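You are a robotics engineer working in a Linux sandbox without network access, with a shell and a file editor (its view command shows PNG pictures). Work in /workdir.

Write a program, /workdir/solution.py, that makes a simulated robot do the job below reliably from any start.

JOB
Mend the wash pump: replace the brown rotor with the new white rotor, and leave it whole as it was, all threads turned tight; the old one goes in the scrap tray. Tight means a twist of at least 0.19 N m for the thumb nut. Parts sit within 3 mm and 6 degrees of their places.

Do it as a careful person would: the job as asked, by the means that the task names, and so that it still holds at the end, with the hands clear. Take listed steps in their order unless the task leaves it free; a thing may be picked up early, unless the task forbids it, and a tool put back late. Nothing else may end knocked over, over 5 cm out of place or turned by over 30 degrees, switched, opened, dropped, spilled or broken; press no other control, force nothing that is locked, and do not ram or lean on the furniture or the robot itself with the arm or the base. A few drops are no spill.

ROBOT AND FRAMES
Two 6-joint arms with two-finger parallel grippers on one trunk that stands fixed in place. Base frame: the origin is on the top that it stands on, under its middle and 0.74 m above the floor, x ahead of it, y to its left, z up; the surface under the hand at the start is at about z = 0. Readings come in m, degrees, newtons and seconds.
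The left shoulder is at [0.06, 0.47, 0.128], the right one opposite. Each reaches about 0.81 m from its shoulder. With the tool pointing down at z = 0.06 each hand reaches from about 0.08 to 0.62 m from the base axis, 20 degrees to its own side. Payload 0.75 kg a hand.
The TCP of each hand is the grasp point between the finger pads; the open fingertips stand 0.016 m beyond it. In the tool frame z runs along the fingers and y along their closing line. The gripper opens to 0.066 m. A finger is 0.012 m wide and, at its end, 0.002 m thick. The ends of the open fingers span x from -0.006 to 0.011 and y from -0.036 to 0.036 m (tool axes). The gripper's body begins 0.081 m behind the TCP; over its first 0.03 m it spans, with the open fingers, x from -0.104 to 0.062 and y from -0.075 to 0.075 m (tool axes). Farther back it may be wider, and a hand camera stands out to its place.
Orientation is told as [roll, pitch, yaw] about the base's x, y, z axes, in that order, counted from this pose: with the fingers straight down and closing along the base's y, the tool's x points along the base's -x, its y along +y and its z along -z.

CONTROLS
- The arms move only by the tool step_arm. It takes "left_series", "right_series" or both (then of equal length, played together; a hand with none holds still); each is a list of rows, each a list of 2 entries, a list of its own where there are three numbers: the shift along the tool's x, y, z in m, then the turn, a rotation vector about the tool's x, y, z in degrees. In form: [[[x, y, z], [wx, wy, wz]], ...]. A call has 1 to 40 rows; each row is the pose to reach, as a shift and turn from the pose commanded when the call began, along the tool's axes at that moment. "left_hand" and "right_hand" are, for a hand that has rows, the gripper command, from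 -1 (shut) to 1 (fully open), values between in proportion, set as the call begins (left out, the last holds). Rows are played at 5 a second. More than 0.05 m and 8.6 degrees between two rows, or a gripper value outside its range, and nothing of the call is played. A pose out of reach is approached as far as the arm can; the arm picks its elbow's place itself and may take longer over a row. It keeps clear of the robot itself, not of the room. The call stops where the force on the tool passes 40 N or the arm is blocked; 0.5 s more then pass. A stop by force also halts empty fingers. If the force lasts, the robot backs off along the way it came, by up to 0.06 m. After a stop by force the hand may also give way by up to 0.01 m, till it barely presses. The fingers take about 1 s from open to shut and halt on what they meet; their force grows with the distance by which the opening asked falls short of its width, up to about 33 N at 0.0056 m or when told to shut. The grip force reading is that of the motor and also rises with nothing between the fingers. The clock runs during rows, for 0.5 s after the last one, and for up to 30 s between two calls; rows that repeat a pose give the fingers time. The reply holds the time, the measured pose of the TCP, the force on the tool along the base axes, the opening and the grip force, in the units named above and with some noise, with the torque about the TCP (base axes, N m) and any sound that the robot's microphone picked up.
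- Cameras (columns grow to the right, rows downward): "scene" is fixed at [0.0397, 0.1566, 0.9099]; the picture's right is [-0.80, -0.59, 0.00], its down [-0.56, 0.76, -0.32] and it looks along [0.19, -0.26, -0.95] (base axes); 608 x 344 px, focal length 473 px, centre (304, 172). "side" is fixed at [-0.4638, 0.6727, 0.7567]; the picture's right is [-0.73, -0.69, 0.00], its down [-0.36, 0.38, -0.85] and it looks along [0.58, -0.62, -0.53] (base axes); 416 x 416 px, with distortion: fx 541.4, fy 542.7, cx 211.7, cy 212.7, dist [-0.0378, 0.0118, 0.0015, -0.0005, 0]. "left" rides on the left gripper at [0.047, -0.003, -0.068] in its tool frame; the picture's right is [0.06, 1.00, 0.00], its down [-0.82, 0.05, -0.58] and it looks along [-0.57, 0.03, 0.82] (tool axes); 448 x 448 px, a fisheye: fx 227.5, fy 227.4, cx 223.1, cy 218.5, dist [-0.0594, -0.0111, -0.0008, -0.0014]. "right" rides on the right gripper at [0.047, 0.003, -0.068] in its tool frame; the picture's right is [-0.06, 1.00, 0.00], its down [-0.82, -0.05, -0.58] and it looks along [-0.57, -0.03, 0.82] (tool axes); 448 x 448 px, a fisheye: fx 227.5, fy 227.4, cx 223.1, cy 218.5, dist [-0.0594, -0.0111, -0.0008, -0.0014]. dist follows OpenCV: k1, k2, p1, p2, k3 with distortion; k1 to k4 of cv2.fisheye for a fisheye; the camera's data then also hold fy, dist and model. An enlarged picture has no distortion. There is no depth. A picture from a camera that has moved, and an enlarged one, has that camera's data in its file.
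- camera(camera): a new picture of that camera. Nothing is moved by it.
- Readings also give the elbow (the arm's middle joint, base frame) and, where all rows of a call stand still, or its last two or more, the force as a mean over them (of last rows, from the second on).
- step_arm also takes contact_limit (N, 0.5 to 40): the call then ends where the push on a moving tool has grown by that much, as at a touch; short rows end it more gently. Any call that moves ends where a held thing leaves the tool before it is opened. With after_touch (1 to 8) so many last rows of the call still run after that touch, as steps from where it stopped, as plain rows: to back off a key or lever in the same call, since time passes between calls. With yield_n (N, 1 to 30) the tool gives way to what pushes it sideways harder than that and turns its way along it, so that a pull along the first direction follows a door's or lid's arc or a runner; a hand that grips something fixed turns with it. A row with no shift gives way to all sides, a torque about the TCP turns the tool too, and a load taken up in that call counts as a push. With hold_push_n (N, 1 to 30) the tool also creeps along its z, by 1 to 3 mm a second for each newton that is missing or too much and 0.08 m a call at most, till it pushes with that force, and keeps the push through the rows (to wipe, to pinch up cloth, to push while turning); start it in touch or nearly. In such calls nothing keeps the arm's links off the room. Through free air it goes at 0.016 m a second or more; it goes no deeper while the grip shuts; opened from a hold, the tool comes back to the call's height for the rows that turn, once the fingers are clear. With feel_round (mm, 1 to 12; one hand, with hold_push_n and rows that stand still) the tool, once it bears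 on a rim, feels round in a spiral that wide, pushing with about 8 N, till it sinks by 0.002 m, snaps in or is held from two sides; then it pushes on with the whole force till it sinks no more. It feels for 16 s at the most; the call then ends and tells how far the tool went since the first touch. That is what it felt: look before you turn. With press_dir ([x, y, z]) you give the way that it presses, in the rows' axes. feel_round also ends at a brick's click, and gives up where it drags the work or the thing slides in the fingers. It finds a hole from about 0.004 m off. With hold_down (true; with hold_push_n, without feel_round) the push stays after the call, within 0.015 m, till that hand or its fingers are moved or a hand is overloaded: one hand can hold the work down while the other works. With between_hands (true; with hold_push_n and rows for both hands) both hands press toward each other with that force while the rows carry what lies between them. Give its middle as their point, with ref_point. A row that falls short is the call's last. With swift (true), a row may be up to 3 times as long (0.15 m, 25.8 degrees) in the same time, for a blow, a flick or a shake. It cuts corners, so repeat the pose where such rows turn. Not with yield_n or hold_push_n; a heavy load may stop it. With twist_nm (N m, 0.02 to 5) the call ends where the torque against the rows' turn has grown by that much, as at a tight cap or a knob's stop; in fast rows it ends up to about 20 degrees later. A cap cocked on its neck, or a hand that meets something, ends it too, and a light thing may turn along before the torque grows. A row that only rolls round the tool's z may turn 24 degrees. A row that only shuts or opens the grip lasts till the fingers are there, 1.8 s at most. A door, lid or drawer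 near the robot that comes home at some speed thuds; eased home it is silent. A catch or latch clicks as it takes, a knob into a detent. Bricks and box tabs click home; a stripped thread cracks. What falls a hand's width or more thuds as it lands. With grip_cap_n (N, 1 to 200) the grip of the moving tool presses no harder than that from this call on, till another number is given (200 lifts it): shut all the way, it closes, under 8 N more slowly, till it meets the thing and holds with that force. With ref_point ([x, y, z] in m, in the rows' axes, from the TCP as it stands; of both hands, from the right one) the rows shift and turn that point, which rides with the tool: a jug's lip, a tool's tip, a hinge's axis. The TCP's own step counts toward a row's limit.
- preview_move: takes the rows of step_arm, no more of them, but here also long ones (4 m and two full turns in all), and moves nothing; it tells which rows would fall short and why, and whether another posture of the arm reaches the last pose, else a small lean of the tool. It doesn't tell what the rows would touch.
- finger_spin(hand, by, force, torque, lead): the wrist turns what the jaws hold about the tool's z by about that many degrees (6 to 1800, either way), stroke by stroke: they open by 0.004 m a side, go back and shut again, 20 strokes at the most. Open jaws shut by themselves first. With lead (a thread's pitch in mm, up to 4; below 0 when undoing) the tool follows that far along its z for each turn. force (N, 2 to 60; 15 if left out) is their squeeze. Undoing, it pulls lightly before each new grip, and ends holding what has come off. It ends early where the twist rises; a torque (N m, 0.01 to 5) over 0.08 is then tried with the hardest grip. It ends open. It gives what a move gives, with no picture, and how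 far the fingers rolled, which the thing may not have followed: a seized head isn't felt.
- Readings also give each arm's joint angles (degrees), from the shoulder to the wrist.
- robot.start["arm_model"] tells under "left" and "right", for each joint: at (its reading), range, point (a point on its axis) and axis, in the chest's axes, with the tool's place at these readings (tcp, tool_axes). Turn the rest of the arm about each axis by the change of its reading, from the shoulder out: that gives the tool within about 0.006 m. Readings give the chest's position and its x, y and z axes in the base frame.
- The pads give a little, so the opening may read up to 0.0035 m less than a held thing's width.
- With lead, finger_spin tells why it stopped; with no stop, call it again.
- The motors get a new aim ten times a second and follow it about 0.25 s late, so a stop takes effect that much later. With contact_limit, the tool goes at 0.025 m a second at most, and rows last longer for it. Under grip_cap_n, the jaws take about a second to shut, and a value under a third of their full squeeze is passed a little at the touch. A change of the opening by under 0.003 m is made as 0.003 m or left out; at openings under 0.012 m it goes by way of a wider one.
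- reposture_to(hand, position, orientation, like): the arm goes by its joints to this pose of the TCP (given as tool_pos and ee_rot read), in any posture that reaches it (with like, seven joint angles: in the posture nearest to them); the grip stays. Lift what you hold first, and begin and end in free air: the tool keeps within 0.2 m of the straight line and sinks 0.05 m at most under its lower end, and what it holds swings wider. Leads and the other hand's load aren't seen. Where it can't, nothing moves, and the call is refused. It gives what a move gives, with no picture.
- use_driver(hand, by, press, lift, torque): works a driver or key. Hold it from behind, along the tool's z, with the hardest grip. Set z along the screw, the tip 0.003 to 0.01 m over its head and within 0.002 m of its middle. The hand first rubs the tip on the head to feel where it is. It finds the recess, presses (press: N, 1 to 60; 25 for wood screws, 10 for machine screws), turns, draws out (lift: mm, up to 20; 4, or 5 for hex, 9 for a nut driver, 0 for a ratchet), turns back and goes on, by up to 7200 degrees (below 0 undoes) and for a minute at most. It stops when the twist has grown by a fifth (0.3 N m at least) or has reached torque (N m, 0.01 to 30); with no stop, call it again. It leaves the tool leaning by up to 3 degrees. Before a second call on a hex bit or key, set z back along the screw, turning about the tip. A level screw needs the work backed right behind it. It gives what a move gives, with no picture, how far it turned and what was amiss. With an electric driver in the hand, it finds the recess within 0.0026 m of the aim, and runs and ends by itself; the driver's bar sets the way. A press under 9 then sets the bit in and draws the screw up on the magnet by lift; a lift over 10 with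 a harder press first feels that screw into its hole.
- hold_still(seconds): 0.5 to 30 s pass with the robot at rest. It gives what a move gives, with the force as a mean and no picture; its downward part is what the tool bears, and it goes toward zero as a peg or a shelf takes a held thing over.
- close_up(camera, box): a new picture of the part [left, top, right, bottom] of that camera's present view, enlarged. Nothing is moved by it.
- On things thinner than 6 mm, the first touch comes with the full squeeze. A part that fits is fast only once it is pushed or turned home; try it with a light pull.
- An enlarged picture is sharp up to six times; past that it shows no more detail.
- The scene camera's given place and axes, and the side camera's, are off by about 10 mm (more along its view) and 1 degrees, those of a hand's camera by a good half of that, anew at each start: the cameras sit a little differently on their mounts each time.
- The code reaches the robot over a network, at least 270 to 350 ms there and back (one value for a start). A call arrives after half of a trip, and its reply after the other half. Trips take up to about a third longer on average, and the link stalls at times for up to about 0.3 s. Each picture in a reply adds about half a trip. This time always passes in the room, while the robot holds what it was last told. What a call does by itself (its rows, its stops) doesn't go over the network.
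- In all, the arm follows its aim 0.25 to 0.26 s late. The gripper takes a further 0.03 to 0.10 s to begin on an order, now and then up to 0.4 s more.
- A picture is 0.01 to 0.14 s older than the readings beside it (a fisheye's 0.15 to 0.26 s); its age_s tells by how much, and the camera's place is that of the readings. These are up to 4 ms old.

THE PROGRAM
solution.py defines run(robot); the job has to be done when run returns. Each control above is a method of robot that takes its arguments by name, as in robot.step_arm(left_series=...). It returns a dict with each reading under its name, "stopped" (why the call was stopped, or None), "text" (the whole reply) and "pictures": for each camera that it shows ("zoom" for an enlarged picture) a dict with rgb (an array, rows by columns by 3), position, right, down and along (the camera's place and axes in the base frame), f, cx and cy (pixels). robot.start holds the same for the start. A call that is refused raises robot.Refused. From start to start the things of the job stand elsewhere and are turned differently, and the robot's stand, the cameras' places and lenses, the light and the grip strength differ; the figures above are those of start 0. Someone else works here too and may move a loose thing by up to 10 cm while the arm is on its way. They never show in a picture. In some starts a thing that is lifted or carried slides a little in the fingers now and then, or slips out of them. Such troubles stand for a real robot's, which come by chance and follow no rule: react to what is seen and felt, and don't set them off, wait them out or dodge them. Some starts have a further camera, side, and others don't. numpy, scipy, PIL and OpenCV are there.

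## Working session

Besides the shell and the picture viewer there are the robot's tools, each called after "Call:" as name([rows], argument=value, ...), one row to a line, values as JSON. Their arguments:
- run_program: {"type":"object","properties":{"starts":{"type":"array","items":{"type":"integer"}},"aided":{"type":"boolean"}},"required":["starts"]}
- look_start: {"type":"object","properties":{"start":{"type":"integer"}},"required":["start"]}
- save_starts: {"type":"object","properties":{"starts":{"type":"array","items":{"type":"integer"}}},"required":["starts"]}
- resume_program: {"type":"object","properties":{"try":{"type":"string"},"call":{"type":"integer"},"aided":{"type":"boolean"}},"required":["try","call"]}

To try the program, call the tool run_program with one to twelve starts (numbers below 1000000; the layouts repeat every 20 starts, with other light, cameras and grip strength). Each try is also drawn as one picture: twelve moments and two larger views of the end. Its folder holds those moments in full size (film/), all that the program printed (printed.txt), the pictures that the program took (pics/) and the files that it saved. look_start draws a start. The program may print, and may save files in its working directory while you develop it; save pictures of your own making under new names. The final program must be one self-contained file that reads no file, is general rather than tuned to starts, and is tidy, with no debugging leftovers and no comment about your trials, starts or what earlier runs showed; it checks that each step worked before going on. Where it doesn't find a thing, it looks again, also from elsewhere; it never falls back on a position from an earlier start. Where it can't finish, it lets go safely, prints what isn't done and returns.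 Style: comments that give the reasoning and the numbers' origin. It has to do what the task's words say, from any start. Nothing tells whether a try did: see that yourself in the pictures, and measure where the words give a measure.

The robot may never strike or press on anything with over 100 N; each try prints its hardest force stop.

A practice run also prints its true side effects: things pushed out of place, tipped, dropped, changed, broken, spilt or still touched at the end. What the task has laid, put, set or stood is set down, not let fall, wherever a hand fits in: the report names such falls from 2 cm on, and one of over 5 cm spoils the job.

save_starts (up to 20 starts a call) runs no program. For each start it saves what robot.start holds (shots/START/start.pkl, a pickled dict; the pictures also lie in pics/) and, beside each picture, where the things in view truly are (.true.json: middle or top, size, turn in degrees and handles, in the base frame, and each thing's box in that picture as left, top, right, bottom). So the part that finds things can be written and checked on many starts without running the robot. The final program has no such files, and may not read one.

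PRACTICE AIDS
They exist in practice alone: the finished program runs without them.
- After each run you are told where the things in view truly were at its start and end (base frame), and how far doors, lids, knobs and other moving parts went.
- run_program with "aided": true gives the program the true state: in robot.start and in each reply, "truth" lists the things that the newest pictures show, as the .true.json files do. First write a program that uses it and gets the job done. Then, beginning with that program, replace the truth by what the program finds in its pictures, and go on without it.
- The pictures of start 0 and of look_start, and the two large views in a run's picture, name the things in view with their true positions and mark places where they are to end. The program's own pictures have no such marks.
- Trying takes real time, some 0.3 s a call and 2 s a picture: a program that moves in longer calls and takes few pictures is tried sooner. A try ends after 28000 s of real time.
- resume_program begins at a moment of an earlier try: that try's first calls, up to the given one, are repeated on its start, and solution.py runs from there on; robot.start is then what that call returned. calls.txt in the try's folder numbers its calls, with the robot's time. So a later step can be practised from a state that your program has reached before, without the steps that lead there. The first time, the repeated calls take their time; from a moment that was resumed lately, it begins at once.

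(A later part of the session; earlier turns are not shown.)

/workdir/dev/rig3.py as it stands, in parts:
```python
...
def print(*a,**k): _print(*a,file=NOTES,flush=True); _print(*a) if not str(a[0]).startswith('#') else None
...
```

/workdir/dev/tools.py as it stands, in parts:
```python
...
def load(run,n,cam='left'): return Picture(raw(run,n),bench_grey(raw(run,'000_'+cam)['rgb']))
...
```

```bash
cd /workdir; cat src/30_parts.py; cat dev/b.sh; cat dev/mock.py | head -150
```

```text
# ---------------------------------------------------------------------------
# The fingers and the pump's parts, as measured from enlarged pictures.
# ---------------------------------------------------------------------------

PAD_MIDDLE = 3.0   # how far the middle of the pads lies from the wrist's axis, along the tool's x


def finger_outline(width):
    """The end of each finger and the two edges that run back from it, in the tool's frame."""
    rows = []
    for side in (-1, 1):
        y = side * width / 2
        rows += [line((-1, y, TIP), (7.3, y, TIP), (0, -side, 0), spacing=0.6),
                 line((-2.2, y + 0.1 * side, TIP - 1), (-9.7, y + 2.13 * side, TIP - 22), (0, -side, 0), spacing=1),
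                 line((8.33, y + 2.38 * side, TIP - 1), (12.55, y + 11.35 * side, TIP - 22), (1, 0, 0), spacing=1)]
    return np.vstack(rows)


def behind_fingers(points, width):
    """Which points, in the tool's frame with the eye's place first, the fingers hide."""
    eye, points = points[0], points[1:]
    covered = np.zeros(len(points), bool)
    for z in np.arange(TIP + 0.5, -45, -2.0):
        back = TIP - z
        x, y, _ = (eye + (points - eye) * ((z - eye[2]) / np.maximum(points[:, 2:] - eye[2], 1e-3))).T
        covered |= ((points[:, 2] > z) & (x > -3 - 0.36 * back) & (x < 9.3 + 0.2 * back)
                    & (np.abs(y) > width / 2 - 0.8 + 0.1 * back) & (np.abs(y) < width / 2 + 3.2 + 0.45 * back))
    return covered


def lowest_tip(tool, width):
    return carry(tool, hand_points(width)[:18])[:, 2].min()


def hand_points(width):
    """Points all over the fingers, the camera and the gripper's body, in the tool's frame."""
    points = []
    for back in np.arange(0, 96, 6):
        inner, outer = width / 2 + 0.1 * back, min(width / 2 + 2.5 + 0.43 * back, 75)
        points += [(x, side * y, TIP - back) for side in (-1, 1) for y in (inner, (inner + outer) / 2, outer)
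                   for x in np.linspace(-2 - 0.36 * back, 8.3 + 0.2 * back, 3)]
    points += [(x, y, z) for x in (32, 47, 64) for y in (-15, 0, 15) for z in (-60, -72)]
    points += [(x, y, -81) for x in np.linspace(-104, 62, 15) for y in np.linspace(-75, 75, 13)]
    points += [(x, y, z) for x in np.linspace(-104, 70, 6) for y in np.linspace(-75, 75, 6) for z in (-111, -150)]
    return np.array(points)


class Thing:
    """Something with known edges and a known bulk, and the pose at which it was last seen."""

    solids = []
    rough = 0.1      # how far its true edges stray from the outline
    lost_at = None   # while its pose is unknown: where it was last

    def __init__(self, name, pose=None):
        self.name, self.pose = name, pose

    def unhidden(self, rows, eye, beyond=False):
        """The edges that the thing itself does not hide; with beyond, those that do not have it behind them."""
        cores = [(*spine, radius - 0.8, low + 0.8, high - 0.8) for *spine, radius, low, high in self.solids]
        return rows[~hidden(rows[:, :3], eye, cores, beyond)]

    def outline(self, eye):
        """The edges that show from a place in the thing's own frame."""
        return self.unhidden(self.edges(eye), eye)

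    def refined(self, picture, view):
        """A fitted pose with what the outline cannot tell put right."""
        return view

    @property
    def span(self):
        """How far it reaches from its axis."""
        return max(max(np.hypot(x0, y0), np.hypot(x1, y1)) + radius for x0, y0, x1, y1, radius, _, _ in self.solids)

    def skin(self, margin=0.0):
        """Points round the rims of the solids, 64 for each."""
        round_about = circle((0, 0, 0), 1, 1, count=16)[:, :3]
        return np.vstack([(x, y, z) + (radius + margin) * round_about
                          for x0, y0, x1, y1, radius, low, high in self.solids
                          for x, y in ((x0, y0), (x1, y1)) for z in (low, high)])


class Mast(Thing):
    """The robot's trunk: a round foot, and a pole that leans back by 17 degrees. The arms' feet count with it."""

    solids = ([(0, 0, 0, 0, 50, 0, 60), (0, 0, 0, 0, 38, 60, 100)] + [(60, y, 60, y, 112, 0, 70) for y in (-470, 470)]
              + [(27 - 0.3 * z, 0, 9 - 0.3 * z, 0, 22, z, z + 60) for z in range(100, 700, 60)])


class Leaflet(Thing):
    """An A3 board that leans back by 27 degrees. The origin is in the middle of its foot, x away from the robot."""

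    # Only the fixed camera measures it, so these steps stand 15 proud of it, except at its foot, where parts may roll.
    solids = [(x, -205, x, 205, 20, 0, min(2 * x + 10, 280)) for x in range(19, 200, 14)]


class Plate(Thing):
    """The fixed plate with its cradle. The origin is on the bench under the rotor, x toward the outlet."""

    solids = ([(-66, y, 66, y, 9, 0, 8) for y in np.linspace(-66, 66, 12)]
              + [(-28, y, 28, y, 9, 0, 26) for y in (-36, 36)])

    def outline(self, eye):
        """The yellow label, the four screws and the black cradle."""
        rows = [line((-73.2, -50, 8), (-73.2, 50, 8), (1, 0, 0), YELLOW, 0.25),
                line((-61.1, -50, 8), (-61.1, 50, 8), (-1, 0, 0), YELLOW, 0.25)]
        for side in (-1, 1):
            rows.append(line((-72, 50 * side, 8), (-63, 50 * side, 8), (0, -side, 0), YELLOW, 0.25, spacing=1))
            z = 8 if side * eye[1] > 44.6 else 26   # the foot of a wall that faces the eye, else its top
            rows.append(line((-36, 44.6 * side, z), (36, 44.6 * side, z), (0, side, 0), LIGHT, 0.15))
            for end in (-1, 1):
                rows.append(circle((66 * end, 66 * side, 8.5), 4.05, -1, LIGHT, 0.08, 24))
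                z = 8 if end * eye[0] > 36.6 else 26
                x = 36.6 * end
                rows.append(line((x, 32 * side, z), (x, 44 * side, z), (end, 0, 0), LIGHT, 0.15, spacing=1))
        return np.vstack(rows)


STUDS = (52.0, -52.0)   # their y on the motor


class Motor(Thing):
    """The motor, which lies loose in the cradle with about 0.6 mm of play. Its frame is like the plate's."""

    solids = ([(0, 0, 0, 0, 31, 44, 58), (0, -52, 0, 52, 10, 52, 58), (0, 0, 0, 0, 18.2, 58, 63),
               (-40, -10, -40, 10, 10.5, 12, 42), (-25, -10, -25, 10, 10.5, 12, 42), (-60, -7, -60, 7, 4, 28, 32)]
              + [(0, y, 0, y, 3, 58, 102) for y in STUDS])

    def edges(self, eye):
        """The red seal, the sides of the red coil, and the studs."""
        rows = [circle((0, 0, 58), 27.63, 1, RED, 0.1, 70), circle((0, 0, 58), 24.97, -1, RED, 0.1, 70)]
        for y in (20.7, -20.7):
            if np.sign(y) * eye[1] < 17:
                rows.append(line((-46, y, 38.6), (-26, y, 38.6), (0, -np.sign(y), 0), RED, 0.1, spacing=1))
        rows += [flanks((0, y, 60), (0, y, 90), 2.85, eye, 0, LIGHT, 0.04) for y in STUDS]
        return np.vstack(rows)


class Part(Thing):
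    """A part that comes off. Its frame has the origin in its foot and z up its axis.

    radius and height are those of the round body that the fingers take, waist is
    where their tips go, seat is the foot's height in the pump, and entry tells how
    far above its seat the part first meets what guides it. tints colour its
    solids in turn. It is sought by the first, which is centred at the height heart.
    spare_grips are other ways to take it when it has fallen: a point, the width
    there, and whether the fingers close along the axis instead of across it.
    """

    rests = (0, 90, 180)   # the tilts at which it can lie on a flat top
    symmetry = 0           # the least spin after which it looks the same; 0 for any
    stud = 0.0             # the y of its seat on the motor
    grip = None            # while it is held: its pose in the tool's frame

    @property
    def girth(self):
        return 2 * self.radius

    @property
    def middle(self):
        return carry(self.pose, (0, 0, self.height / 2))

    @property
    def top(self):
        return np.r_[self.middle[:2], carry(self.pose, self.skin())[:, 2].max()]

    @property
    def stands(self):
        return tilt_of(self.pose) < 10

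    @property
    def level(self):
        """Its pose without the few degrees of tilt that a fit leaves on a part that stands."""
        return upright(self.middle - self.height / 2 * UP, yaw_of(self.pose)) if self.stands else self.pose

    @property
    def lean(self):
        """While it is held: the angle between its axis and the fingers."""
        return 180 - tilt_of(self.grip)

    def colours(self, picture):
        return np.max([picture.tint(name) for name in self.tints], 0)

    def lose(self):
        self.lost_at, self.pose = self.middle, None

    def hold(self, lean, spin, point=None, endwise=False):
        """The tool's pose in the part's frame, leaning about the line along which the fingers close.

        From the side, the tips must pass well beyond the axis, and the pads' middle must lie on it.
        """
        axes = turn([0, 0, spin]) @ turn([0, -lean, 0]) @ FINGERS_DOWN @ turn([0, 0, 90 * endwise])
        sideways = np.sin(np.radians(lean)) ** 2
        return pose(point or (0, 0, self.waist + 3), axes) @ pose((-PAD_MIDDLE * sideways, 0, 3 + 3 * sideways - TIP))

    def landing(self, slant):
        """Its pose on the bench, over the origin, as upright as a hand that slants by so much can hold it."""
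        axes = turn(unit(np.cross(UP, self.grip[2, :3])) * max(0.0, self.lean - slant))
        return pose(np.r_[-axes[:2, 2] * self.height / 2, -(self.skin() @ axes[2]).min()], axes)

    def distinct(self, poses, count):
        """The numbers of the first few poses that differ by more than 20 degrees in a way that shows."""
        axes, kept = [0, 2] if self.symmetry == 360 else [2], []
        for number, candidate in enumerate(poses):
            if len(kept) < count and all(np.abs(candidate - poses[k])[:3, axes].max() > 0.35 for k in kept):
                kept.append(number)
        return kept

    def tipped(self, start, height, angles):
        """A pose tipped to eight sides, about the point of its axis at a height."""
        pivot, sides = pose(height * UP), circle((0, 0, 0), 1, 1, count=8)[:, :3]
        return [bridged(start @ pivot, np.r_[0, 0, 0, angle * side]) @ inverse(pivot)
                for angle in angles for side in sides]

    def attitudes(self):
        """Every way it might lie, some 15 degrees apart."""
        spins = range(0, 360, 20) if self.symmetry == 360 else [0]
        return [turn([0, 0, yaw]) @ turn([tilt, 0, 0]) @ turn([0, 0, spin])
                for tilt in range(0, 181, 15) for spin in spins
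                for yaw in np.linspace(0, 360, max(1, round(24 * np.sin(np.radians(tilt)))), endpoint=False)]


class Nut(Part):
    tints, heart = ["yellow"], 8
    radius, height, waist, seat, entry = 12.2, 14, 5.5, 96, 6
    solids = [(0, 0, 0, 0, 12.2, 4, 14), (0, 0, 0, 0, 7, 0, 4)]
    spare_grips = [((0, 0, 7), 14, True)]
    rough = 0.35

    def __init__(self, name, stud):
        super().__init__(name)
        self.stud, self.twist = stud, 0.0

    def edges(self, eye):
        """The knurl and the boss under it against the background, the bore, and from below the boss's rim."""
        body = np.vstack([drum(12.2, 4.3, 13.7, eye, 1, YELLOW, 0.12), drum(7, 0.2, 4, eye, 1, YELLOW, 0.12)])
        rows = [self.unhidden(body, eye, beyond=True)]
        if abs(eye[2] - 7) > 0.3 * length(eye):
            rows.append(circle((0, 0, 14 * (eye[2] > 0)), 3.2, -1, LIGHT, 0.03, 30))
        if eye[2] < -0.6 * length(eye):
            rows.append(drum(7, 0, 3, eye, 0, LIGHT, 0.03))
        return np.vstack(rows)


class Ring(Part):
    tints, heart = ["blue"], 12.5
    radius, height, waist, seat, entry = 23.0, 25, 14, 58, 20
    solids = [(0, 0, 0, 0, 23, 0, 25)]
    spare_grips = [((0, 0, 12.5), 25, True)]
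    symmetry = 60

    def edges(self, eye):
        rows = [drum(22.95, 0.2, 24.5, eye, 1, BLUE, 0.1)]
        if eye[2] > 25:
            rows.append(circle((0, 0, 25), 8.85, -1, BLUE, 0.1, 50, eye, 100))
        elif eye[2] < 0:
            rows.append(circle((0, 0, 0), 19, -1, LIGHT, 0.05, 80, eye, 100))
        return np.vstack(rows)

    def refined(self, picture, view):
        """The spin, from the six dark windows in its wall; they are 19 degrees wide."""
        eye = inverse(view)[:3, 3]
        if length(eye[:2]) < 35:
            return view
        angles = np.degrees(np.arctan2(eye[1], eye[0])) + np.arange(-45, 45.1, 0.5)
        wall = np.array([[turn([0, 0, angle]) @ (23, 0, z) for z in (11, 13.5, 16)] for angle in angles])
        shade = picture.sample(picture.mixes, picture.pixels(carry(view, wall)))[..., LIGHT].mean(1)
        rise = np.gradient(cv2.GaussianBlur(shade, (0, 0), 1.5).ravel())
        spins = np.arange(-30, 30, 0.5)
        off = (angles - spins[:, None]) % 60 - 30   # from the nearest window's middle
        votes = (np.exp(-(off - 9.5) ** 2 / 2) - np.exp(-(off + 9.5) ** 2 / 2)) @ rise
        return view @ upright((0, 0, 0), spins[np.argmax(votes)])


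class Rotor(Part):
    heart, rests = 38, (0, 75, 180)
    radius, height, waist, seat, entry = 17.0, 46, 37, 32, 31
    solids = [(0, 0, 0, 0, 17, 32, 46), (0, 0, 0, 0, 9.5, 0, 28)]
    spare_grips = [((0, 0, 19), 19, False), ((0, 0, 7), 19, False), ((0, 0, 23), 46, True)]
    rough = 0.25

    def __init__(self, name, *tints):
        super().__init__(name)
        self.tints = tints

    def edges(self, eye):
        """The stem, the rims of the impeller, which is open at the side, and its eye."""
        if "white" in self.tints:
            stem, rim = (-1, LIGHT, 0.08), (1, LIGHT, 0.04)
        else:   # the brown one is as light as the bench, and shows by its hue alone
            stem, rim = (0, BLUE, 0.05), (0, YELLOW, 0.04)
        rows = [drum(9.5, 0.3, 27.5, eye, *stem)]
        for z, shows in ((45.8, eye[2] > 46), (32.2, eye[2] < 32)):
            rows.append(circle((0, 0, z), 17, *rim, 64, -eye if shows else eye, 110 if shows else 60))
        if eye[2] > 46:
            rows.append(circle((0, 0, 45.8), 7.4, -1, LIGHT, 0.08, 44, eye, 120))
        return np.vstack(rows)


class Housing(Part):
    tints, heart, rests = ["black"], 20, (0, 90, 120, 135, 180)
    radius, height, waist, seat, entry = 14.6, 56, 41, 58, 44
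    solids = [(0, 0, 0, 0, 28.75, 0, 32), (0, 0, 0, 0, 14.9, 32, 56), (0, -52, 0, 52, 2, 0, 30),
              (20, -8.7, 52, -8.7, 9, 8, 25)] + [(0, y, 0, y, 8, 0, 32) for y in STUDS]
    spare_grips = [((0, 0, 51), 29.2, False), ((0, 0, 16), 57.5, False)] + [((0, y, 16), 16, False) for y in STUDS]
    symmetry = 360

    def edges(self, eye):
        rows = np.vstack([drum(28.75, 0, 32, eye, -1, LIGHT, 0.04), drum(14.85, 33, 55.5, eye, -1, LIGHT, 0.04),
                          flanks((30, -8.7, 16.5), (52, -8.7, 16.5), 8.9, eye, -1, LIGHT, 0.04)]
                         + [drum(8, 0, 31.8, eye, -1, LIGHT, 0.04, y) for y in STUDS])
        return self.unhidden(rows, eye, beyond=True)   # black on black shows no edge

    def refined(self, picture, view):
        """Only the outlet tells which way round it is, and that has few edges: so look on which side it is black."""
        outlet, black = list(product((34, 39, 44, 49), (-12.7, -4.7), (12.5, 20.5))), picture.tint("black")
        views = [view, view @ upright((0, 0, 0), 180)]
        readings = [picture.read(black, carry(picture.pose @ each, outlet)) for each in views]
        here, opposite = (np.mean((1 - dark) * seen) for dark, seen in readings)   # the shares that are not black
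        return views[int(here > opposite + 0.4)]
cd /workdir; (cat src/*.py; echo "TRACE='calibrate find identify plan_righting lift park seat scrap back_off'.split()"; cat dev/rig3.py $1 $2) > solution.py; python -c "import ast;ast.parse(open('solution.py').read())"
# kinematic dry run with mocked vision: tests the planning and the recovery logic
exec(open('/workdir/dev/tools.py').read())
import traceback,time,io,contextlib
from types import SimpleNamespace as NS
from multiprocessing import Pool
W=None
def note(*a): pass
def _cyl(a,b,r,n=48):
    a,b=np.array(a,float),np.array(b,float); R=swing(UP,unit(b-a)); c=circle((0,0,0),r,1,count=n)[:,:3]@R.T
    return np.vstack([a+c,b+c])
_P=np.vstack([_cyl((0,0,0),(0,0,32),28.75),_cyl((0,0,32),(0,0,56),14.9),_cyl((20,-8.7,16.5),(60,-8.7,16.5),9)]+[_cyl((0,y,0),(0,y,32),8) for y in STUDS])-(3,-1,24)
_C=circle((0,0,0),1,1,count=96)[:,:3]
def topple(axes):
    """the housing's axes after it has rolled to rest"""
    step=2.0; h=lambda D:(D@_P.T).max(-1)
    while step>0.1:
        D=(-UP*np.cos(np.radians(step))+_C*np.sin(np.radians(step))); k=np.argmin(h(D@axes))
        if h(D[k]@axes)<h(-UP@axes)-1e-9: axes=swing(D[k],-UP)@axes
        else: step/=2
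    return swing(axes[:,2],UP)@axes if axes[2,2]>0.99 else swing(axes[:,2],-UP)@axes if axes[2,2]<-0.99 else axes
def _nut(n,p): x=Nut(n,0); x.pose=p; return x
TROUBLES=(Trouble,)
class World:
    class Refused(Exception): pass
    roll=0.5
    def __init__(s,layout,seed,p):
        s.rng=np.random.default_rng(seed); s.p=p; s.log=[]; s.calls=0; s.clock=0; s.drops=0; s.hits={}
        s.start=pickle.load(open(f'/workdir/shots/{layout}/start.pkl','rb')); T={}
        for f in glob.glob(f'/workdir/shots/{layout}/pics/*.true.json'):
            for x in json.load(open(f))['things']: T[x['name']]=x
        T.setdefault('leaflet',dict(centre=[0.52,0.15,0],yaw=-90))
        c=lambda n:1000*np.array(T[n]['centre'])*(1,1,0)
        P=upright(c('pump motor')+(14,0,0))
        s.plate,s.motor=Plate('plate',P),Motor('motor',P); s.mast=Mast('mast',np.eye(4))
        s.leaflet=Leaflet('leaflet',upright(c('leaflet'),T['leaflet']['yaw']+90)@pose((-96.5,0,0)))
        s.trueleaf=Thing('leaflet',s.leaflet.pose); s.trueleaf.solids=[(x+15,-195,x+15,195,15,0,min(2*x,265)) for x in range(2,190,6)]
        s.tray=Thing('tray',upright(c('scrap tray'),T['scrap tray']['yaw'])); s.tray.solids=[(-73,y,73,y,2,0,30) for y in (-53,53)]+[(x,-53,x,53,2,0,30) for x in (-73,73)]
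        s.parts={p.name:p for p in [_nut('first thumb nut',P@pose((0,52,90))),_nut('second thumb nut',P@pose((0,-52,90))),Housing('housing',P@pose((0,0,58))),Ring('diffuser ring',P@pose((0,0,58))),Rotor('brown rotor'),Rotor('white rotor')]}
        s.parts['brown rotor'].pose=P@pose((0,0,32)); s.parts['white rotor'].pose=upright(c('white rotor'))
        s.block=Thing('block',upright((P[0,3]-55,-165,0),90)); s.block.solids=[(-45,y,45,y,8,0,30) for y in(-14,0,14)]
        s.bench=Bench([s.plate,s.motor,s.mast,s.trueleaf,s.tray]+list(s.parts.values()))
        if all(distances(carry(inverse(t.pose),carry(s.block.pose,s.block.skin(15))),t.solids).min()>0 for t in s.bench.things): s.bench.things.append(s.block)
        s.arms={}
        for side in('left','right'):
            ch=Chain(s.start,side); q=np.array(s.start[side+'_joint angles'])[Chain.JOINTS]
            s.arms[side]=NS(chain=ch,q=q,tool=ch.solve(q)[0],width=66.,held=None,shoulder=ch.points[1],side=side)
        s.start.update(s.reply())
    def say(s,*a): s.log.append(f'{s.calls} '+' '.join(str(x) for x in a))
    def reply(s,stopped=None,text=''):
        r=dict(stopped=stopped,text=text,clock=s.clock)
        for side,a in s.arms.items():
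            r.update({side+'_tool_pos':a.tool[:3,3]/1000,side+'_ee_rot':Rotation.from_matrix(a.tool[:3,:3]@FINGERS_DOWN).as_euler('xyz',degrees=True),side+'_joint angles':np.insert(a.q,2,0),side+'_width':a.width/1000,side+'_torque':[0,0,getattr(a,'twist',0.1)]})
        return r
    def stud(s,p):
        l=carry(inverse(s.plate.pose),p.pose[:3,3]); return isinstance(p,Nut) and min(length(l[:2]-(0,y)) for y in STUDS)<2 and l[2]<97
    def rest(s,p,xy,tilt,yaw):
        if isinstance(p,Housing): axes=topple(p.pose[:3,:3] if yaw is None else Rotation.random(random_state=int(s.rng.integers(1e9))).as_matrix())
        else: axes=turn([0,0,yaw])@turn([tilt,0,0])
        l=carry(inverse(s.tray.pose),np.r_[xy,0]); z=4*(abs(l[0])<73 and abs(l[1])<53)
        p.pose=pose(np.r_[xy-axes[:2,2]*p.height/2,z-(p.skin()@axes[2]).min()],axes)
    def free(s,p): return all(distances(carry(inverse(t.pose),carry(p.pose,p.skin(-0.3))),t.solids).min()>0 for t in s.bench.things if t is not p) and distances(carry(inverse(s.plate.pose),p.middle[None]*(1,1,0)),s.plate.solids)[0]>0
    def fall(s,p):
        at=p.middle[:2]; s.drops+=1
        for k in range(500):
            s.rest(p,at+s.rng.normal(0,45+k/4,2),s.rng.choice(p.rests),s.rng.uniform(0,360))
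            if s.free(p): break
        if s.rng.random()<s.roll:
            way=turn([0,0,s.rng.uniform(0,360)])[0]
            for k in range(60):
                old=p.pose; p.pose=shifted(old,2*way)
                if not s.free(p) or p.middle[0]<-120: p.pose=old; break
        s.say('DROP',p.name,p.middle.round(),round(tilt_of(p.pose)))
    def step_arm(s,**k):
        s.calls+=1; side='left' if 'left_series' in k else 'right'; a=s.arms[side]; rows=k[side+'_series']; text=''
        assert 1<=len(rows)<=40
        where=[f.name for f in traceback.extract_stack() if f.filename.endswith(('60_job.py','70_mend.py')) and f.name not in('run','persist','move_part','put')]
        if side+'_hand' in k:
            w=33*(k[side+'_hand']+1)
            if w==0 and not a.held:
                w0=a.width; a.width=0
                ys=np.arange(-33,33.1,0.25); pads=np.array([(3,y,z) for z in (TIP-2,TIP-6,TIP-10) for y in ys]); best=0
                for p in s.parts.values():
                    if p.name in('diffuser ring','brown rotor','white rotor') and p.pose[2,3]>30 and any(q is not p and not isinstance(q,Nut) and q.radius!=17 and q.name<'z' and q.pose[2,3]>50 and length((q.pose-p.pose)[:2,3])<3 and (q.name=='housing' or p.radius==17) for q in s.parts.values()): continue
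                    inside=(distances(carry(inverse(p.pose)@a.tool,pads),p.solids)<0)&(np.abs(pads[:,1])<w0/2+1)
                    if inside.sum()>best: best=inside.sum(); got=p; span=np.ptp(pads[inside,1])
                if best>10: p=got; a.held=p; p.grip=inverse(a.tool)@p.pose; a.width=span-0.8; a.z0=a.tool[2,3]; a.slip=s.rng.random()<s.p and s.drops<3
            elif w>0:
                a.width=w; p=a.held; a.held=None
                if p is not None and p.pose[2,3]<28 or p is not None and tilt_of(p.pose)>10:
                    t=tilt_of(p.pose); low=carry(p.pose,p.skin())[:,2].min(); n=min(p.rests,key=lambda r:abs(r-t)+(0 if r else 15))
                    if low>12: s.say('LET FALL',p.name,low)
                    yaw=yaw_of(p.pose) if t<10 else np.degrees(np.arctan2(p.pose[0,2],-p.pose[1,2]))
                    if isinstance(p,Housing): yaw=None
                    s.rest(p,p.middle[:2],n,yaw); s.say('set',p.name,p.middle.round(),round(t),'->',round(tilt_of(p.pose)))
                elif p is not None and not s.stud(p): p.pose[2,3]=max(p.pose[2,3],p.seat)
        t0=a.tool; last=np.eye(4)
        for i,(sh,ro) in enumerate(rows):
            n=nudge(np.r_[1000*np.array(sh),ro]); d=six_of(inverse(last)@n); last=n; s.clock+=0.2
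            if length(d[:3])>50 or length(d[3:])>(24 if length(d[3:5])<1e-6 else 8.6): raise s.Refused(f'row {d}')
            q,miss=a.chain.angles_for(t0@n,a.q)
            if miss>0.5: text='out of reach'; s.hits['reach '+'>'.join(where)]=miss
            old=a.tool; a.q=q; a.tool=a.chain.solve(q)[0]; p=a.held
            if p is not None and s.stud(p) and where[-1] in('stroke','tighten'):
                z=p.pose[2,3]-d[5]/360; a.twist=0.1+max(0,90-z)*360*0.012; p.pose[2,3]=min(z,96); p.grip=inverse(a.tool)@p.pose
                if z<90-0.03 and 'twist_nm' in k: return s.reply('twist')
            elif p is not None:
                p.pose=a.tool@p.grip
                if a.slip and a.tool[2,3]>a.z0+20: a.held=None; a.width=0; s.fall(p); return s.reply('held thing left the tool')
            if length(d)>4 or i==len(rows)-1:
                for t in s.bench.things:
                    if t is p or t not in(s.mast,s.trueleaf) and a.tool[2,3]>190: continue
                    load=carry(p.grip,p.skin()) if p is not None and where[-1] in('travel',) else None
                    r=Bench.room(NS(heights=s.bench.heights,known=lambda ig:[t]),a,a.tool,a.width,(),load)
                    if r<-4.5: key=f'hit {t.name} '+'>'.join(where); s.hits[key]=min(r,s.hits.get(key,0))
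        return s.reply(None,text)
    def truemap(s):
        m=np.zeros(GRID.shape[:2],bool)
        l=carry(inverse(s.tray.pose),GRID); m|=(np.abs(l[...,0])<78)&(np.abs(l[...,1])<58)
        for t in s.bench.things:
            near=np.linalg.norm(GRID-t.pose[:3,3]*(1,1,0),axis=-1)<t.span+60
            for z in(4,12,25): m[near]|=distances(carry(inverse(t.pose),GRID[near]+z*UP),t.solids)<1
        return m
def _picture(self,points=None): W.calls+=1; return NS(pose=self.tool@self.mount())
Arm.picture=_picture
def _sight(self,arm,thing,slack,reach=25,depths=(0,)):
    W.calls+=1; t=W.parts.get(thing.name)
    if t is None: return True
    if length(t.middle-thing.middle)>15 or t.pose[:3,2]@thing.pose[:3,2]<0.9: return False
    thing.pose=t.pose.copy(); return True
Crew.sight=_sight
def _see_plate(self,arm,guess=None): W.calls+=1; arm.learnt=True; return True
Crew.see_plate=_see_plate
def _scene(self): self.leaflet.pose=W.leaflet.pose; return [NS(pose=pose((40,150,910)))]
Crew.scene_pictures=_scene
best_fit=lambda *a,**k:NS(share=1,view=a[2])
find_pump=lambda p:W.plate.pose
find_tray=lambda p:W.tray.pose[:3,3]+4*UP if length((p.pose-W.tray.pose)[:2,3])<0.8*p.pose[2,3] else None
def _survey(self,picture):
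    eye=picture.pose[:3,3]; seen=np.linalg.norm(GRID-eye,axis=-1)<1.45*eye[2]; plain=~W.truemap()
    shown=~self.hides(GRID[seen],eye,margin=5)
    self.bare[seen],self.clutter[seen]=shown&plain[seen],shown&~plain[seen]
    self.heights=30.0*cv2.morphologyEx(self.clutter.astype(np.uint8),cv2.MORPH_OPEN,np.ones((2,2),np.uint8))
Bench.survey=_survey
def spots_like(picture,part,tops):
    c=carry(W.parts[part.name].pose,part.heart*UP); c[2]=part.heart
    return c[None] if length((picture.pose[:3,3]-c)[:2])<(0.9 if picture.pose[2,3]>250 else 1.5)*picture.pose[2,3] else np.zeros((0,3))
likely_poses=lambda picture,part,spot,sup:[W.parts[part.name].pose]
def _judge(self,arm,picture,part,guesses):
    t=W.parts[part.name]; return [NS(pose=t.pose.copy(),share=float(length((g-t.pose)[:3,3])<12),colour=1,worth=1 if length((g-t.pose)[:3,3])<12 else -9,count=50) for g in guesses]
Repair.judge=_judge
```

```bash
cd /workdir; ls runs/027_start105/pics | awk 'NR>=40' | tr '\n' ' '; ls dev
```

```text
034_zoom.png 035_right.json 035_right.png 037_right.json 037_right.png 042_zoom.json 042_zoom.png 045_left.json 045_left.png 046_zoom.json 046_zoom.png 047_left.json 047_left.png 050_zoom.json 050_zoom.png 051_left.json 051_left.png 054_zoom.json 054_zoom.png 055_left.json 055_left.png 058_zoom.json 058_zoom.png 059_left.json 059_left.png 062_zoom.json 062_zoom.png 063_left.json 063_left.png 066_zoom.json 066_zoom.png 067_zoom.json 067_zoom.png 068_zoom.json 068_zoom.png 075_zoom.json 075_zoom.png 076_zoom.json 076_zoom.png 077_zoom.json 077_zoom.png 084_zoom.json 084_zoom.png 088_zoom.json 088_zoom.png 092_zoom.json 092_zoom.png 096_zoom.json 096_zoom.png 103_zoom.json 103_zoom.png 106_zoom.json 106_zoom.png 110_zoom.json 110_zoom.png 114_zoom.json 114_zoom.png 117_zoom.json 117_zoom.png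 122_zoom.json 122_zoom.png 124_zoom.json 124_zoom.png 135_zoom.json 135_zoom.png 136_left.json 136_left.png 138_zoom.json 138_zoom.png 139_zoom.json 139_zoom.png 140_zoom.json 140_zoom.png 147_zoom.json 147_zoom.png 148_zoom.json 148_zoom.png 149_zoom.json 149_zoom.png 154_zoom.json 154_zoom.png 158_zoom.json 158_zoom.png 162_zoom.json 162_zoom.png 165_zoom.json 165_zoom.png 169_zoom.json 169_zoom.png 172_zoom.json 172_zoom.png 177_zoom.json 177_zoom.png 180_zoom.json 180_zoom.png 184_zoom.json 184_zoom.png 188_zoom.json 188_zoom.png 196_left.json 196_left.png 197_left.json 197_left.png 199_left.json 199_left.png 200_zoom.json 200_zoom.png 202_zoom.json 202_zoom.png 204_left.json 204_left.png 205_zoom.json 205_zoom.png 208_zoom.json 208_zoom.png 214_right.json 214_right.png 215_zoom.json 215_zoom.png 218_scene.json 218_scene.png 221_right.json 221_right.png 222_zoom.json 222_zoom.png 224_right.json 224_right.png 225_zoom.json 225_zoom.png 227_right.json 227_right.png 228_zoom.json 228_zoom.png 229_zoom.json 229_zoom.png 232_right.json 232_right.png 234_right.json 234_right.png 235_zoom.json 235_zoom.png 237_zoom.json 237_zoom.png 239_zoom.json 239_zoom.png 240_right.json 240_right.png 244_right.json 244_right.png 245_right.json 245_right.png 247_right.json 247_right.png 249_right.json 249_right.png 250_zoom.json 250_zoom.png 252_right.json 252_right.png 253_zoom.json 253_zoom.png 256_scene.json 256_scene.png 260_left.json 260_left.png 261_zoom.json 261_zoom.png 263_zoom.json 263_zoom.png 269_right.json 269_right.png 270_zoom.json 270_zoom.png 272_right.json 272_right.png 273_zoom.json 273_zoom.png 274_zoom.json 274_zoom.png 279_left.json 279_left.png 280_zoom.json 280_zoom.png 283_zoom.json 283_zoom.png 288_right.json 288_right.png 289_zoom.json 289_zoom.png 293_left.json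 293_left.png 297_right.json 297_right.png 300_right.json 300_right.png 304_left.json 304_left.png 306_left.json 306_left.png 307_zoom.json 307_zoom.png 310_zoom.json 310_zoom.png 314_right.json 314_right.png 317_left.json 317_left.png 319_left.json 319_left.png 324_right.json 324_right.png 325_zoom.json 325_zoom.png 328_right.json 328_right.png 329_right.json 329_right.png 331_right.json 331_right.png 333_right.json 333_right.png 334_zoom.json 334_zoom.png 336_right.json 336_right.png 337_zoom.json 337_zoom.png 340_scene.json 340_scene.png 344_left.json 344_left.png 345_zoom.json 345_zoom.png 347_zoom.json 347_zoom.png 352_right.json 352_right.png 353_zoom.json 353_zoom.png 356_right.json 356_right.png 357_zoom.json 357_zoom.png 358_zoom.json 358_zoom.png 363_left.json 363_left.png 364_zoom.json 364_zoom.png 366_zoom.json 366_zoom.png 368_left.json 368_left.png 370_left.json 370_left.png 371_zoom.json 371_zoom.png 374_zoom.json 374_zoom.png 378_right.json 378_right.png 380_right.json 380_right.png 382_right.json 382_right.png 383_zoom.json 383_zoom.png 386_right.json 386_right.png 391_left.json 391_left.png 394_right.json 394_right.png 397_left.json 397_left.png 399_left.json 399_left.png 402_right.json 402_right.png 403_right.json 403_right.png 405_right.json 405_right.png 407_right.json 407_right.png 408_zoom.json 408_zoom.png 411_right.json 411_right.png 412_zoom.json 412_zoom.png 414_scene.json 414_scene.png 418_left.json 418_left.png 419_zoom.json 419_zoom.png 421_zoom.json 421_zoom.png 426_right.json 426_right.png 427_zoom.json 427_zoom.png 429_right.json 429_right.png 430_zoom.json 430_zoom.png 431_zoom.json 431_zoom.png 437_left.json 437_left.png 438_zoom.json 438_zoom.png 440_zoom.json 440_zoom.png 442_left.json 442_left.png 445_right.json 445_right.png 446_zoom.json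 446_zoom.png 448_right.json 448_right.png 450_right.json 450_right.png 451_zoom.json 451_zoom.png 454_right.json 454_right.png 458_right.json 458_right.png 459_zoom.json 459_zoom.png 462_left.json 462_left.png 464_left.json 464_left.png 465_zoom.json 465_zoom.png 467_zoom.json 467_zoom.png 471_right.json 471_right.png 474_left.json 474_left.png 476_left.json 476_left.png b.sh
ba0.py
base.py
c1.py
drops.py
drops_all.pkl
e1.py
e2.py
e3.py
e4.py
e5.py
e6.py
e7.py
e8.py
ed.py
exp_drop.py
exp_slip.py
job.py
kin.py
lay.py
lf.py
lp.py
m1.py
m10.py
m2.py
m3.py
m4.py
m5.py
m6.py
m7.py
m8.py
m9.py
mock.py
mont.py
prof.py
res.py
resume.py
rig.py
rig2.py
rig3.py
solution_018.py
solution_023.py
src_v16
src_v18
src_v20
src_v21
src_v22
src_v23
src_v27
t1.py
t10.py
t11.py
t12.py
t13.pkl
t13.py
t14.py
t15.py
t16.py
t17.py
t18.py
t19.py
t2.py
t20.py
t21.py
t22.py
t23.py
t24.py
t25.py
t26.py
t27.py
t28.py
t29.py
t3.py
t30.py
t31.py
t32.py
t33.py
t34.py
t35.py
t36.py
t37.py
t38.py
t39.py
t4.py
t40.py
t41.py
t42.py
t43.py
t44.py
t45.py
t5.py
t6.py
t7.py
t8.py
t9.py
tools.py
tr.py
track.py
tt.py
vf.py
views.pkl
x1.py
x2.py
xb.sh
xn_head.py
```

```bash
cd /workdir; cat dev/vf.py; python dev/vf.py /workdir/runs/027_start105 4 400 180 184 188 196 197 199 218 227 228 229 232 234 235 237 239 240
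```

```text
# vf.py RUNDIR COLS SIZE n...  : pictures with their fits
exec(open('/workdir/dev/tools.py').read())
from types import SimpleNamespace as NS
LOG=getlog(sys.argv[1]); cols=int(sys.argv[2]); size=int(sys.argv[3]); I=[]
for n in sys.argv[4:]:
    n=int(n); note=LOG[n][2].get('note')
    p=logpic(LOG,n,note['side'] if note else 'scene'); fits=[NS(**f) for f in note['fits']] if note else []
    fits=sorted(fits,key=lambda f:-f.share)[:1]
    I.append(draw(p,fits,k=size/max(p.size),tag=f'{n} '+' '.join(f'{f.name[:12]} {f.share:.2f}' for f in fits)))
sheet(I,cols)Traceback (most recent call last):
  File "/workdir/dev/vf.py", line 4, in <module>
    LOG=getlog(sys.argv[1]); cols=int(sys.argv[2]); size=int(sys.argv[3]); I=[]
  File "<string>", line 26, in getlog
FileNotFoundError: [Errno 2] No such file or directory: '/workdir/runs/027_start105/log.pkl'
```

View /workdir/pics/m.png

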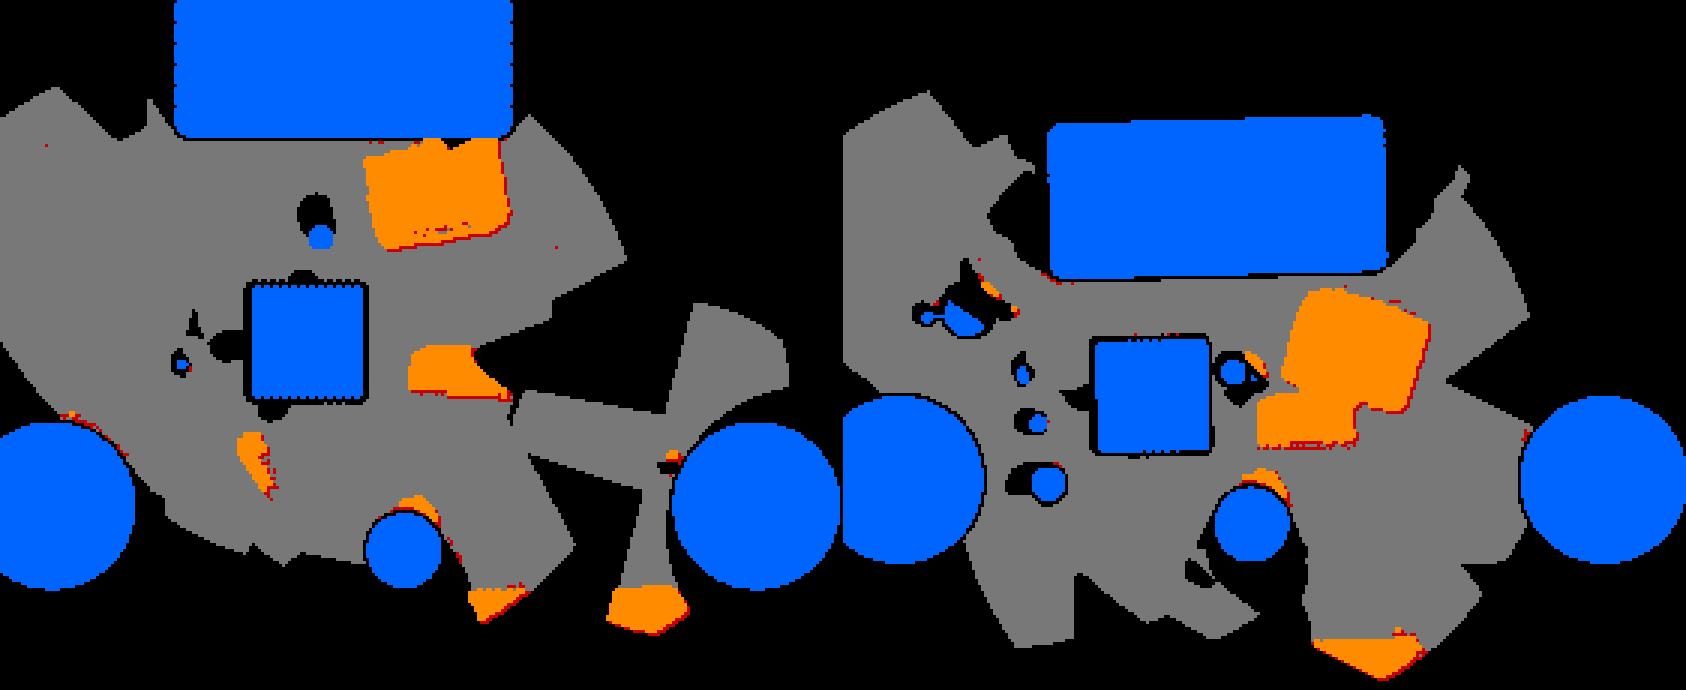

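```bash
cd /workdir; cat > dev/vp.py <<'E'
# vp.py RUN COLS SIZE n... : a try's raw pictures
import sys,glob,cv2,numpy as np
run,cols,size=sys.argv[1],int(sys.argv[2]),int(sys.argv[3]); I=[]
for n in sys.argv[4:]:
    f=glob.glob(f'{run}/pics/{int(n):03d}_*.png')[0]; im=cv2.imread(f); k=size/max(im.shape[:2]); im=cv2.resize(im,None,fx=k,fy=k)
    c=np.zeros((size,size,3),np.uint8); c[:im.shape[0],:im.shape[1]]=im[:size,:size]; cv2.putText(c,f.split('/')[-1][:-4],(4,16),0,0.55,(0,255,0),1); I.append(c)
while len(I)%cols: I.append(I[0]*0)
cv2.imwrite('/workdir/pics/m.png',np.vstack([np.hstack(I[i:i+cols]) for i in range(0,len(I),cols)]))
E
python dev/vp.py runs/027_start105 4 400 180 184 188 196 197 199 218 227 228 229 232 234 235 237 239 240
```

```text
(no output)
```

View /workdir/pics/m.png

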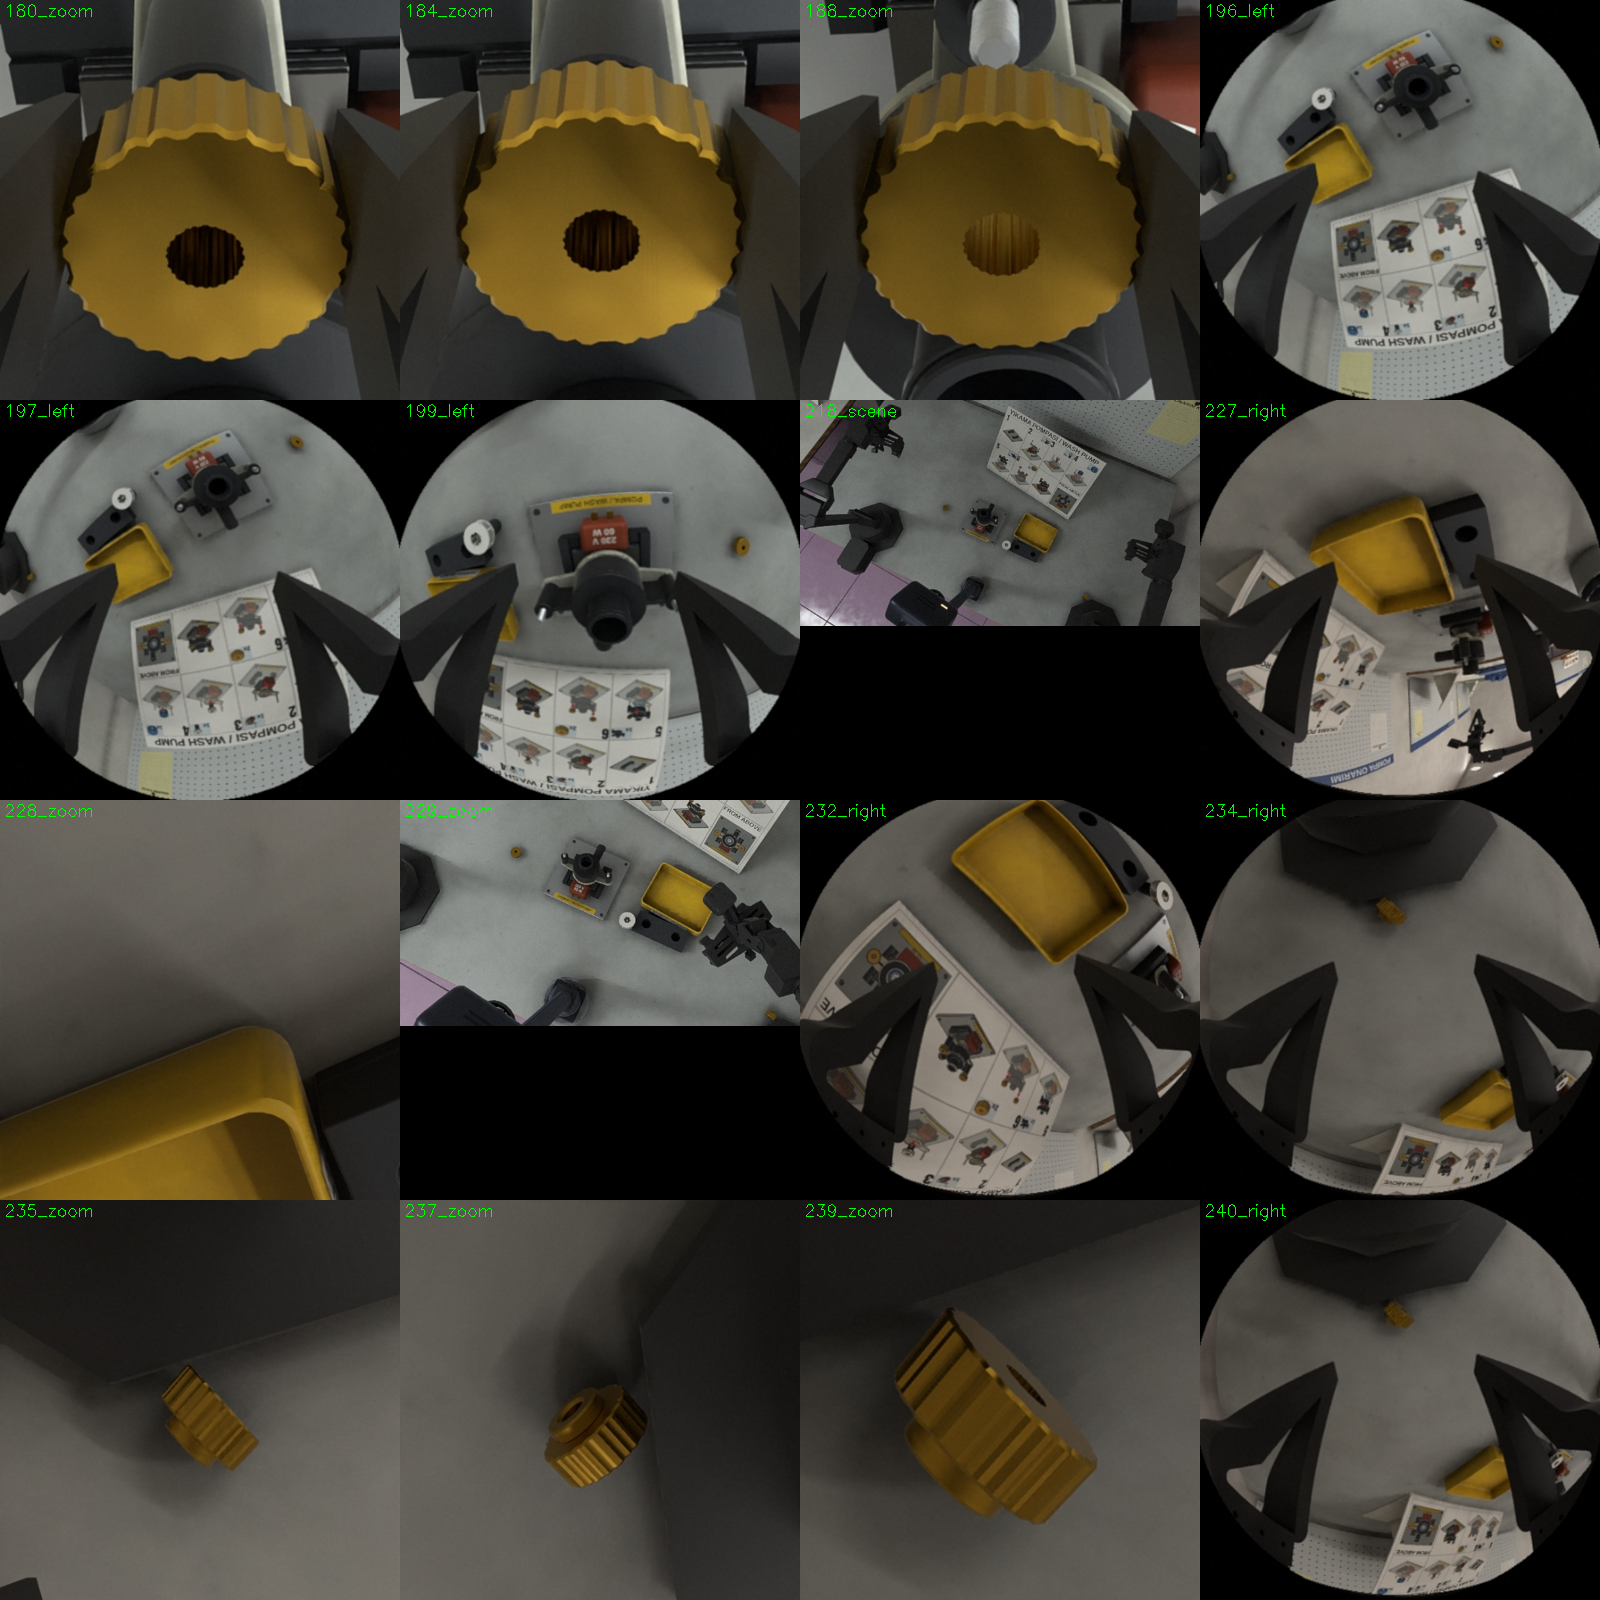

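```bash
cd /workdir; python - <<'E'
import pickle,glob,numpy as np
for d in sorted(glob.glob('shots/*/start.pkl'),key=lambda s:int(s.split('/')[1]))[:24]:
    s=pickle.load(open(d,'rb'))
    m=s['arm_model']
    print(d.split('/')[1], np.round(1000*np.array(s['chest position'])), np.round(1000*np.array(m['left']['point'][0])),np.round(1000*np.array(m['left']['point'][1])),np.round(1000*np.array(m['right']['point'][0])), 'side' in s['pictures'])
print(m['right'])
E
python - <<'E'
import cv2,numpy as np
I=[]
for f in ['234_right','240_right','244_right','245_right']:
    im=cv2.imread(f'/workdir/runs/027_start105/pics/{f}.png'); im=(255*(im/255.)**0.55).astype(np.uint8); I.append(cv2.resize(im,(800,800),interpolation=cv2.INTER_CUBIC))
cv2.imwrite('/workdir/pics/m.png',np.vstack([np.hstack(I[:2]),np.hstack(I[2:])]))
E
```

```text
0 [ -0.   0. 128.] [ 60. 470. -48.] [ 60. 470.   0.] [  60. -470.  -48.] True
1 [  0.   0. 128.] [ 60. 470. -48.] [ 60. 470.   0.] [  60. -470.  -48.] True
2 [ -0.  -0. 128.] [ 60. 470. -48.] [ 60. 470.   0.] [  60. -470.  -48.] True
3 [ -0.  -0. 128.] [ 60. 470. -48.] [ 60. 470.   0.] [  60. -470.  -48.] True
4 [  0.  -0. 128.] [ 60. 470. -48.] [ 60. 470.   0.] [  60. -470.  -48.] True
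5 [  0.   0. 128.] [ 60. 470. -48.] [ 60. 470.   0.] [  60. -470.  -48.] True
6 [  0.  -0. 128.] [ 60. 470. -48.] [ 60. 470.   0.] [  60. -470.  -48.] True
7 [ -0.   0. 128.] [ 60. 470. -48.] [ 60. 470.   0.] [  60. -470.  -48.] True
8 [  0.   0. 128.] [ 60. 470. -48.] [ 60. 470.   0.] [  60. -470.  -48.] True
9 [ -0.  -0. 128.] [ 60. 470. -48.] [ 60. 470.   0.] [  60. -470.  -48.] True
10 [ -0.  -0. 128.] [ 60. 470. -48.] [ 60. 470.   0.] [  60. -470.  -48.] True
11 [  0.  -0. 128.] [ 60. 470. -48.] [ 60. 470.   0.] [  60. -470.  -48.] True
12 [  0.  -0. 128.] [ 60. 470. -48.] [ 60. 470.   0.] [  60. -470.  -48.] True
13 [  0.   0. 128.] [ 60. 470. -48.] [ 60. 470.   0.] [  60. -470.  -48.] True
14 [ -0.  -0. 128.] [ 60. 470. -48.] [ 60. 470.   0.] [  60. -470.  -48.] True
15 [ -0.  -0. 128.] [ 60. 470. -48.] [ 60. 470.   0.] [  60. -470.  -48.] True
16 [  0.  -0. 128.] [ 60. 470. -48.] [ 60. 470.   0.] [  60. -470.  -48.] True
17 [  0.   0. 128.] [ 60. 470. -48.] [ 60. 470.   0.] [  60. -470.  -48.] True
18 [ -0.  -0. 128.] [ 60. 470. -48.] [ 60. 470.   0.] [  60. -470.  -48.] True
19 [ -0.   0. 128.] [ 60. 470. -48.] [ 60. 470.   0.] [  60. -470.  -48.] True
{'at': [54.96, 33.28, 0.0, 40.75, 0.07, 107.39, 54.37], 'range': [[-175.0, 175.0], [-104.0, 70.0], [0.0, 0.0], [2.0, 178.0], [-175.0, 175.0], [-105.0, 126.0], [-175.0, 175.0]], 'point': [[0.06, -0.47, -0.048], [0.06, -0.47, 0.0], [0.06, -0.47, 0.0], [0.1831, -0.2944, 0.2181], [0.2935, -0.137, 0.2732], [0.3487, -0.0583, 0.3007], [0.3471, -0.0604, 0.1959]], 'axis': [[0.0, 0.0, 1.0], [-0.8187, 0.5742, 0.0], [0.0, 0.0, 0.0], [-0.8187, 0.5742, 0.0], [0.552, 0.7872, 0.275], [-0.8189, 0.5739, 0.0012], [-0.0153, -0.0197, -0.9997]], 'slides': [False, False, False, False, False, False, False], 'tcp': [0.3457, -0.0622, 0.101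], 'tool_axes': [[-0.9998, -0.0097, 0.0147], [-0.01, 0.9998, -0.0195], [-0.0145, -0.0197, -0.9997]]}
```

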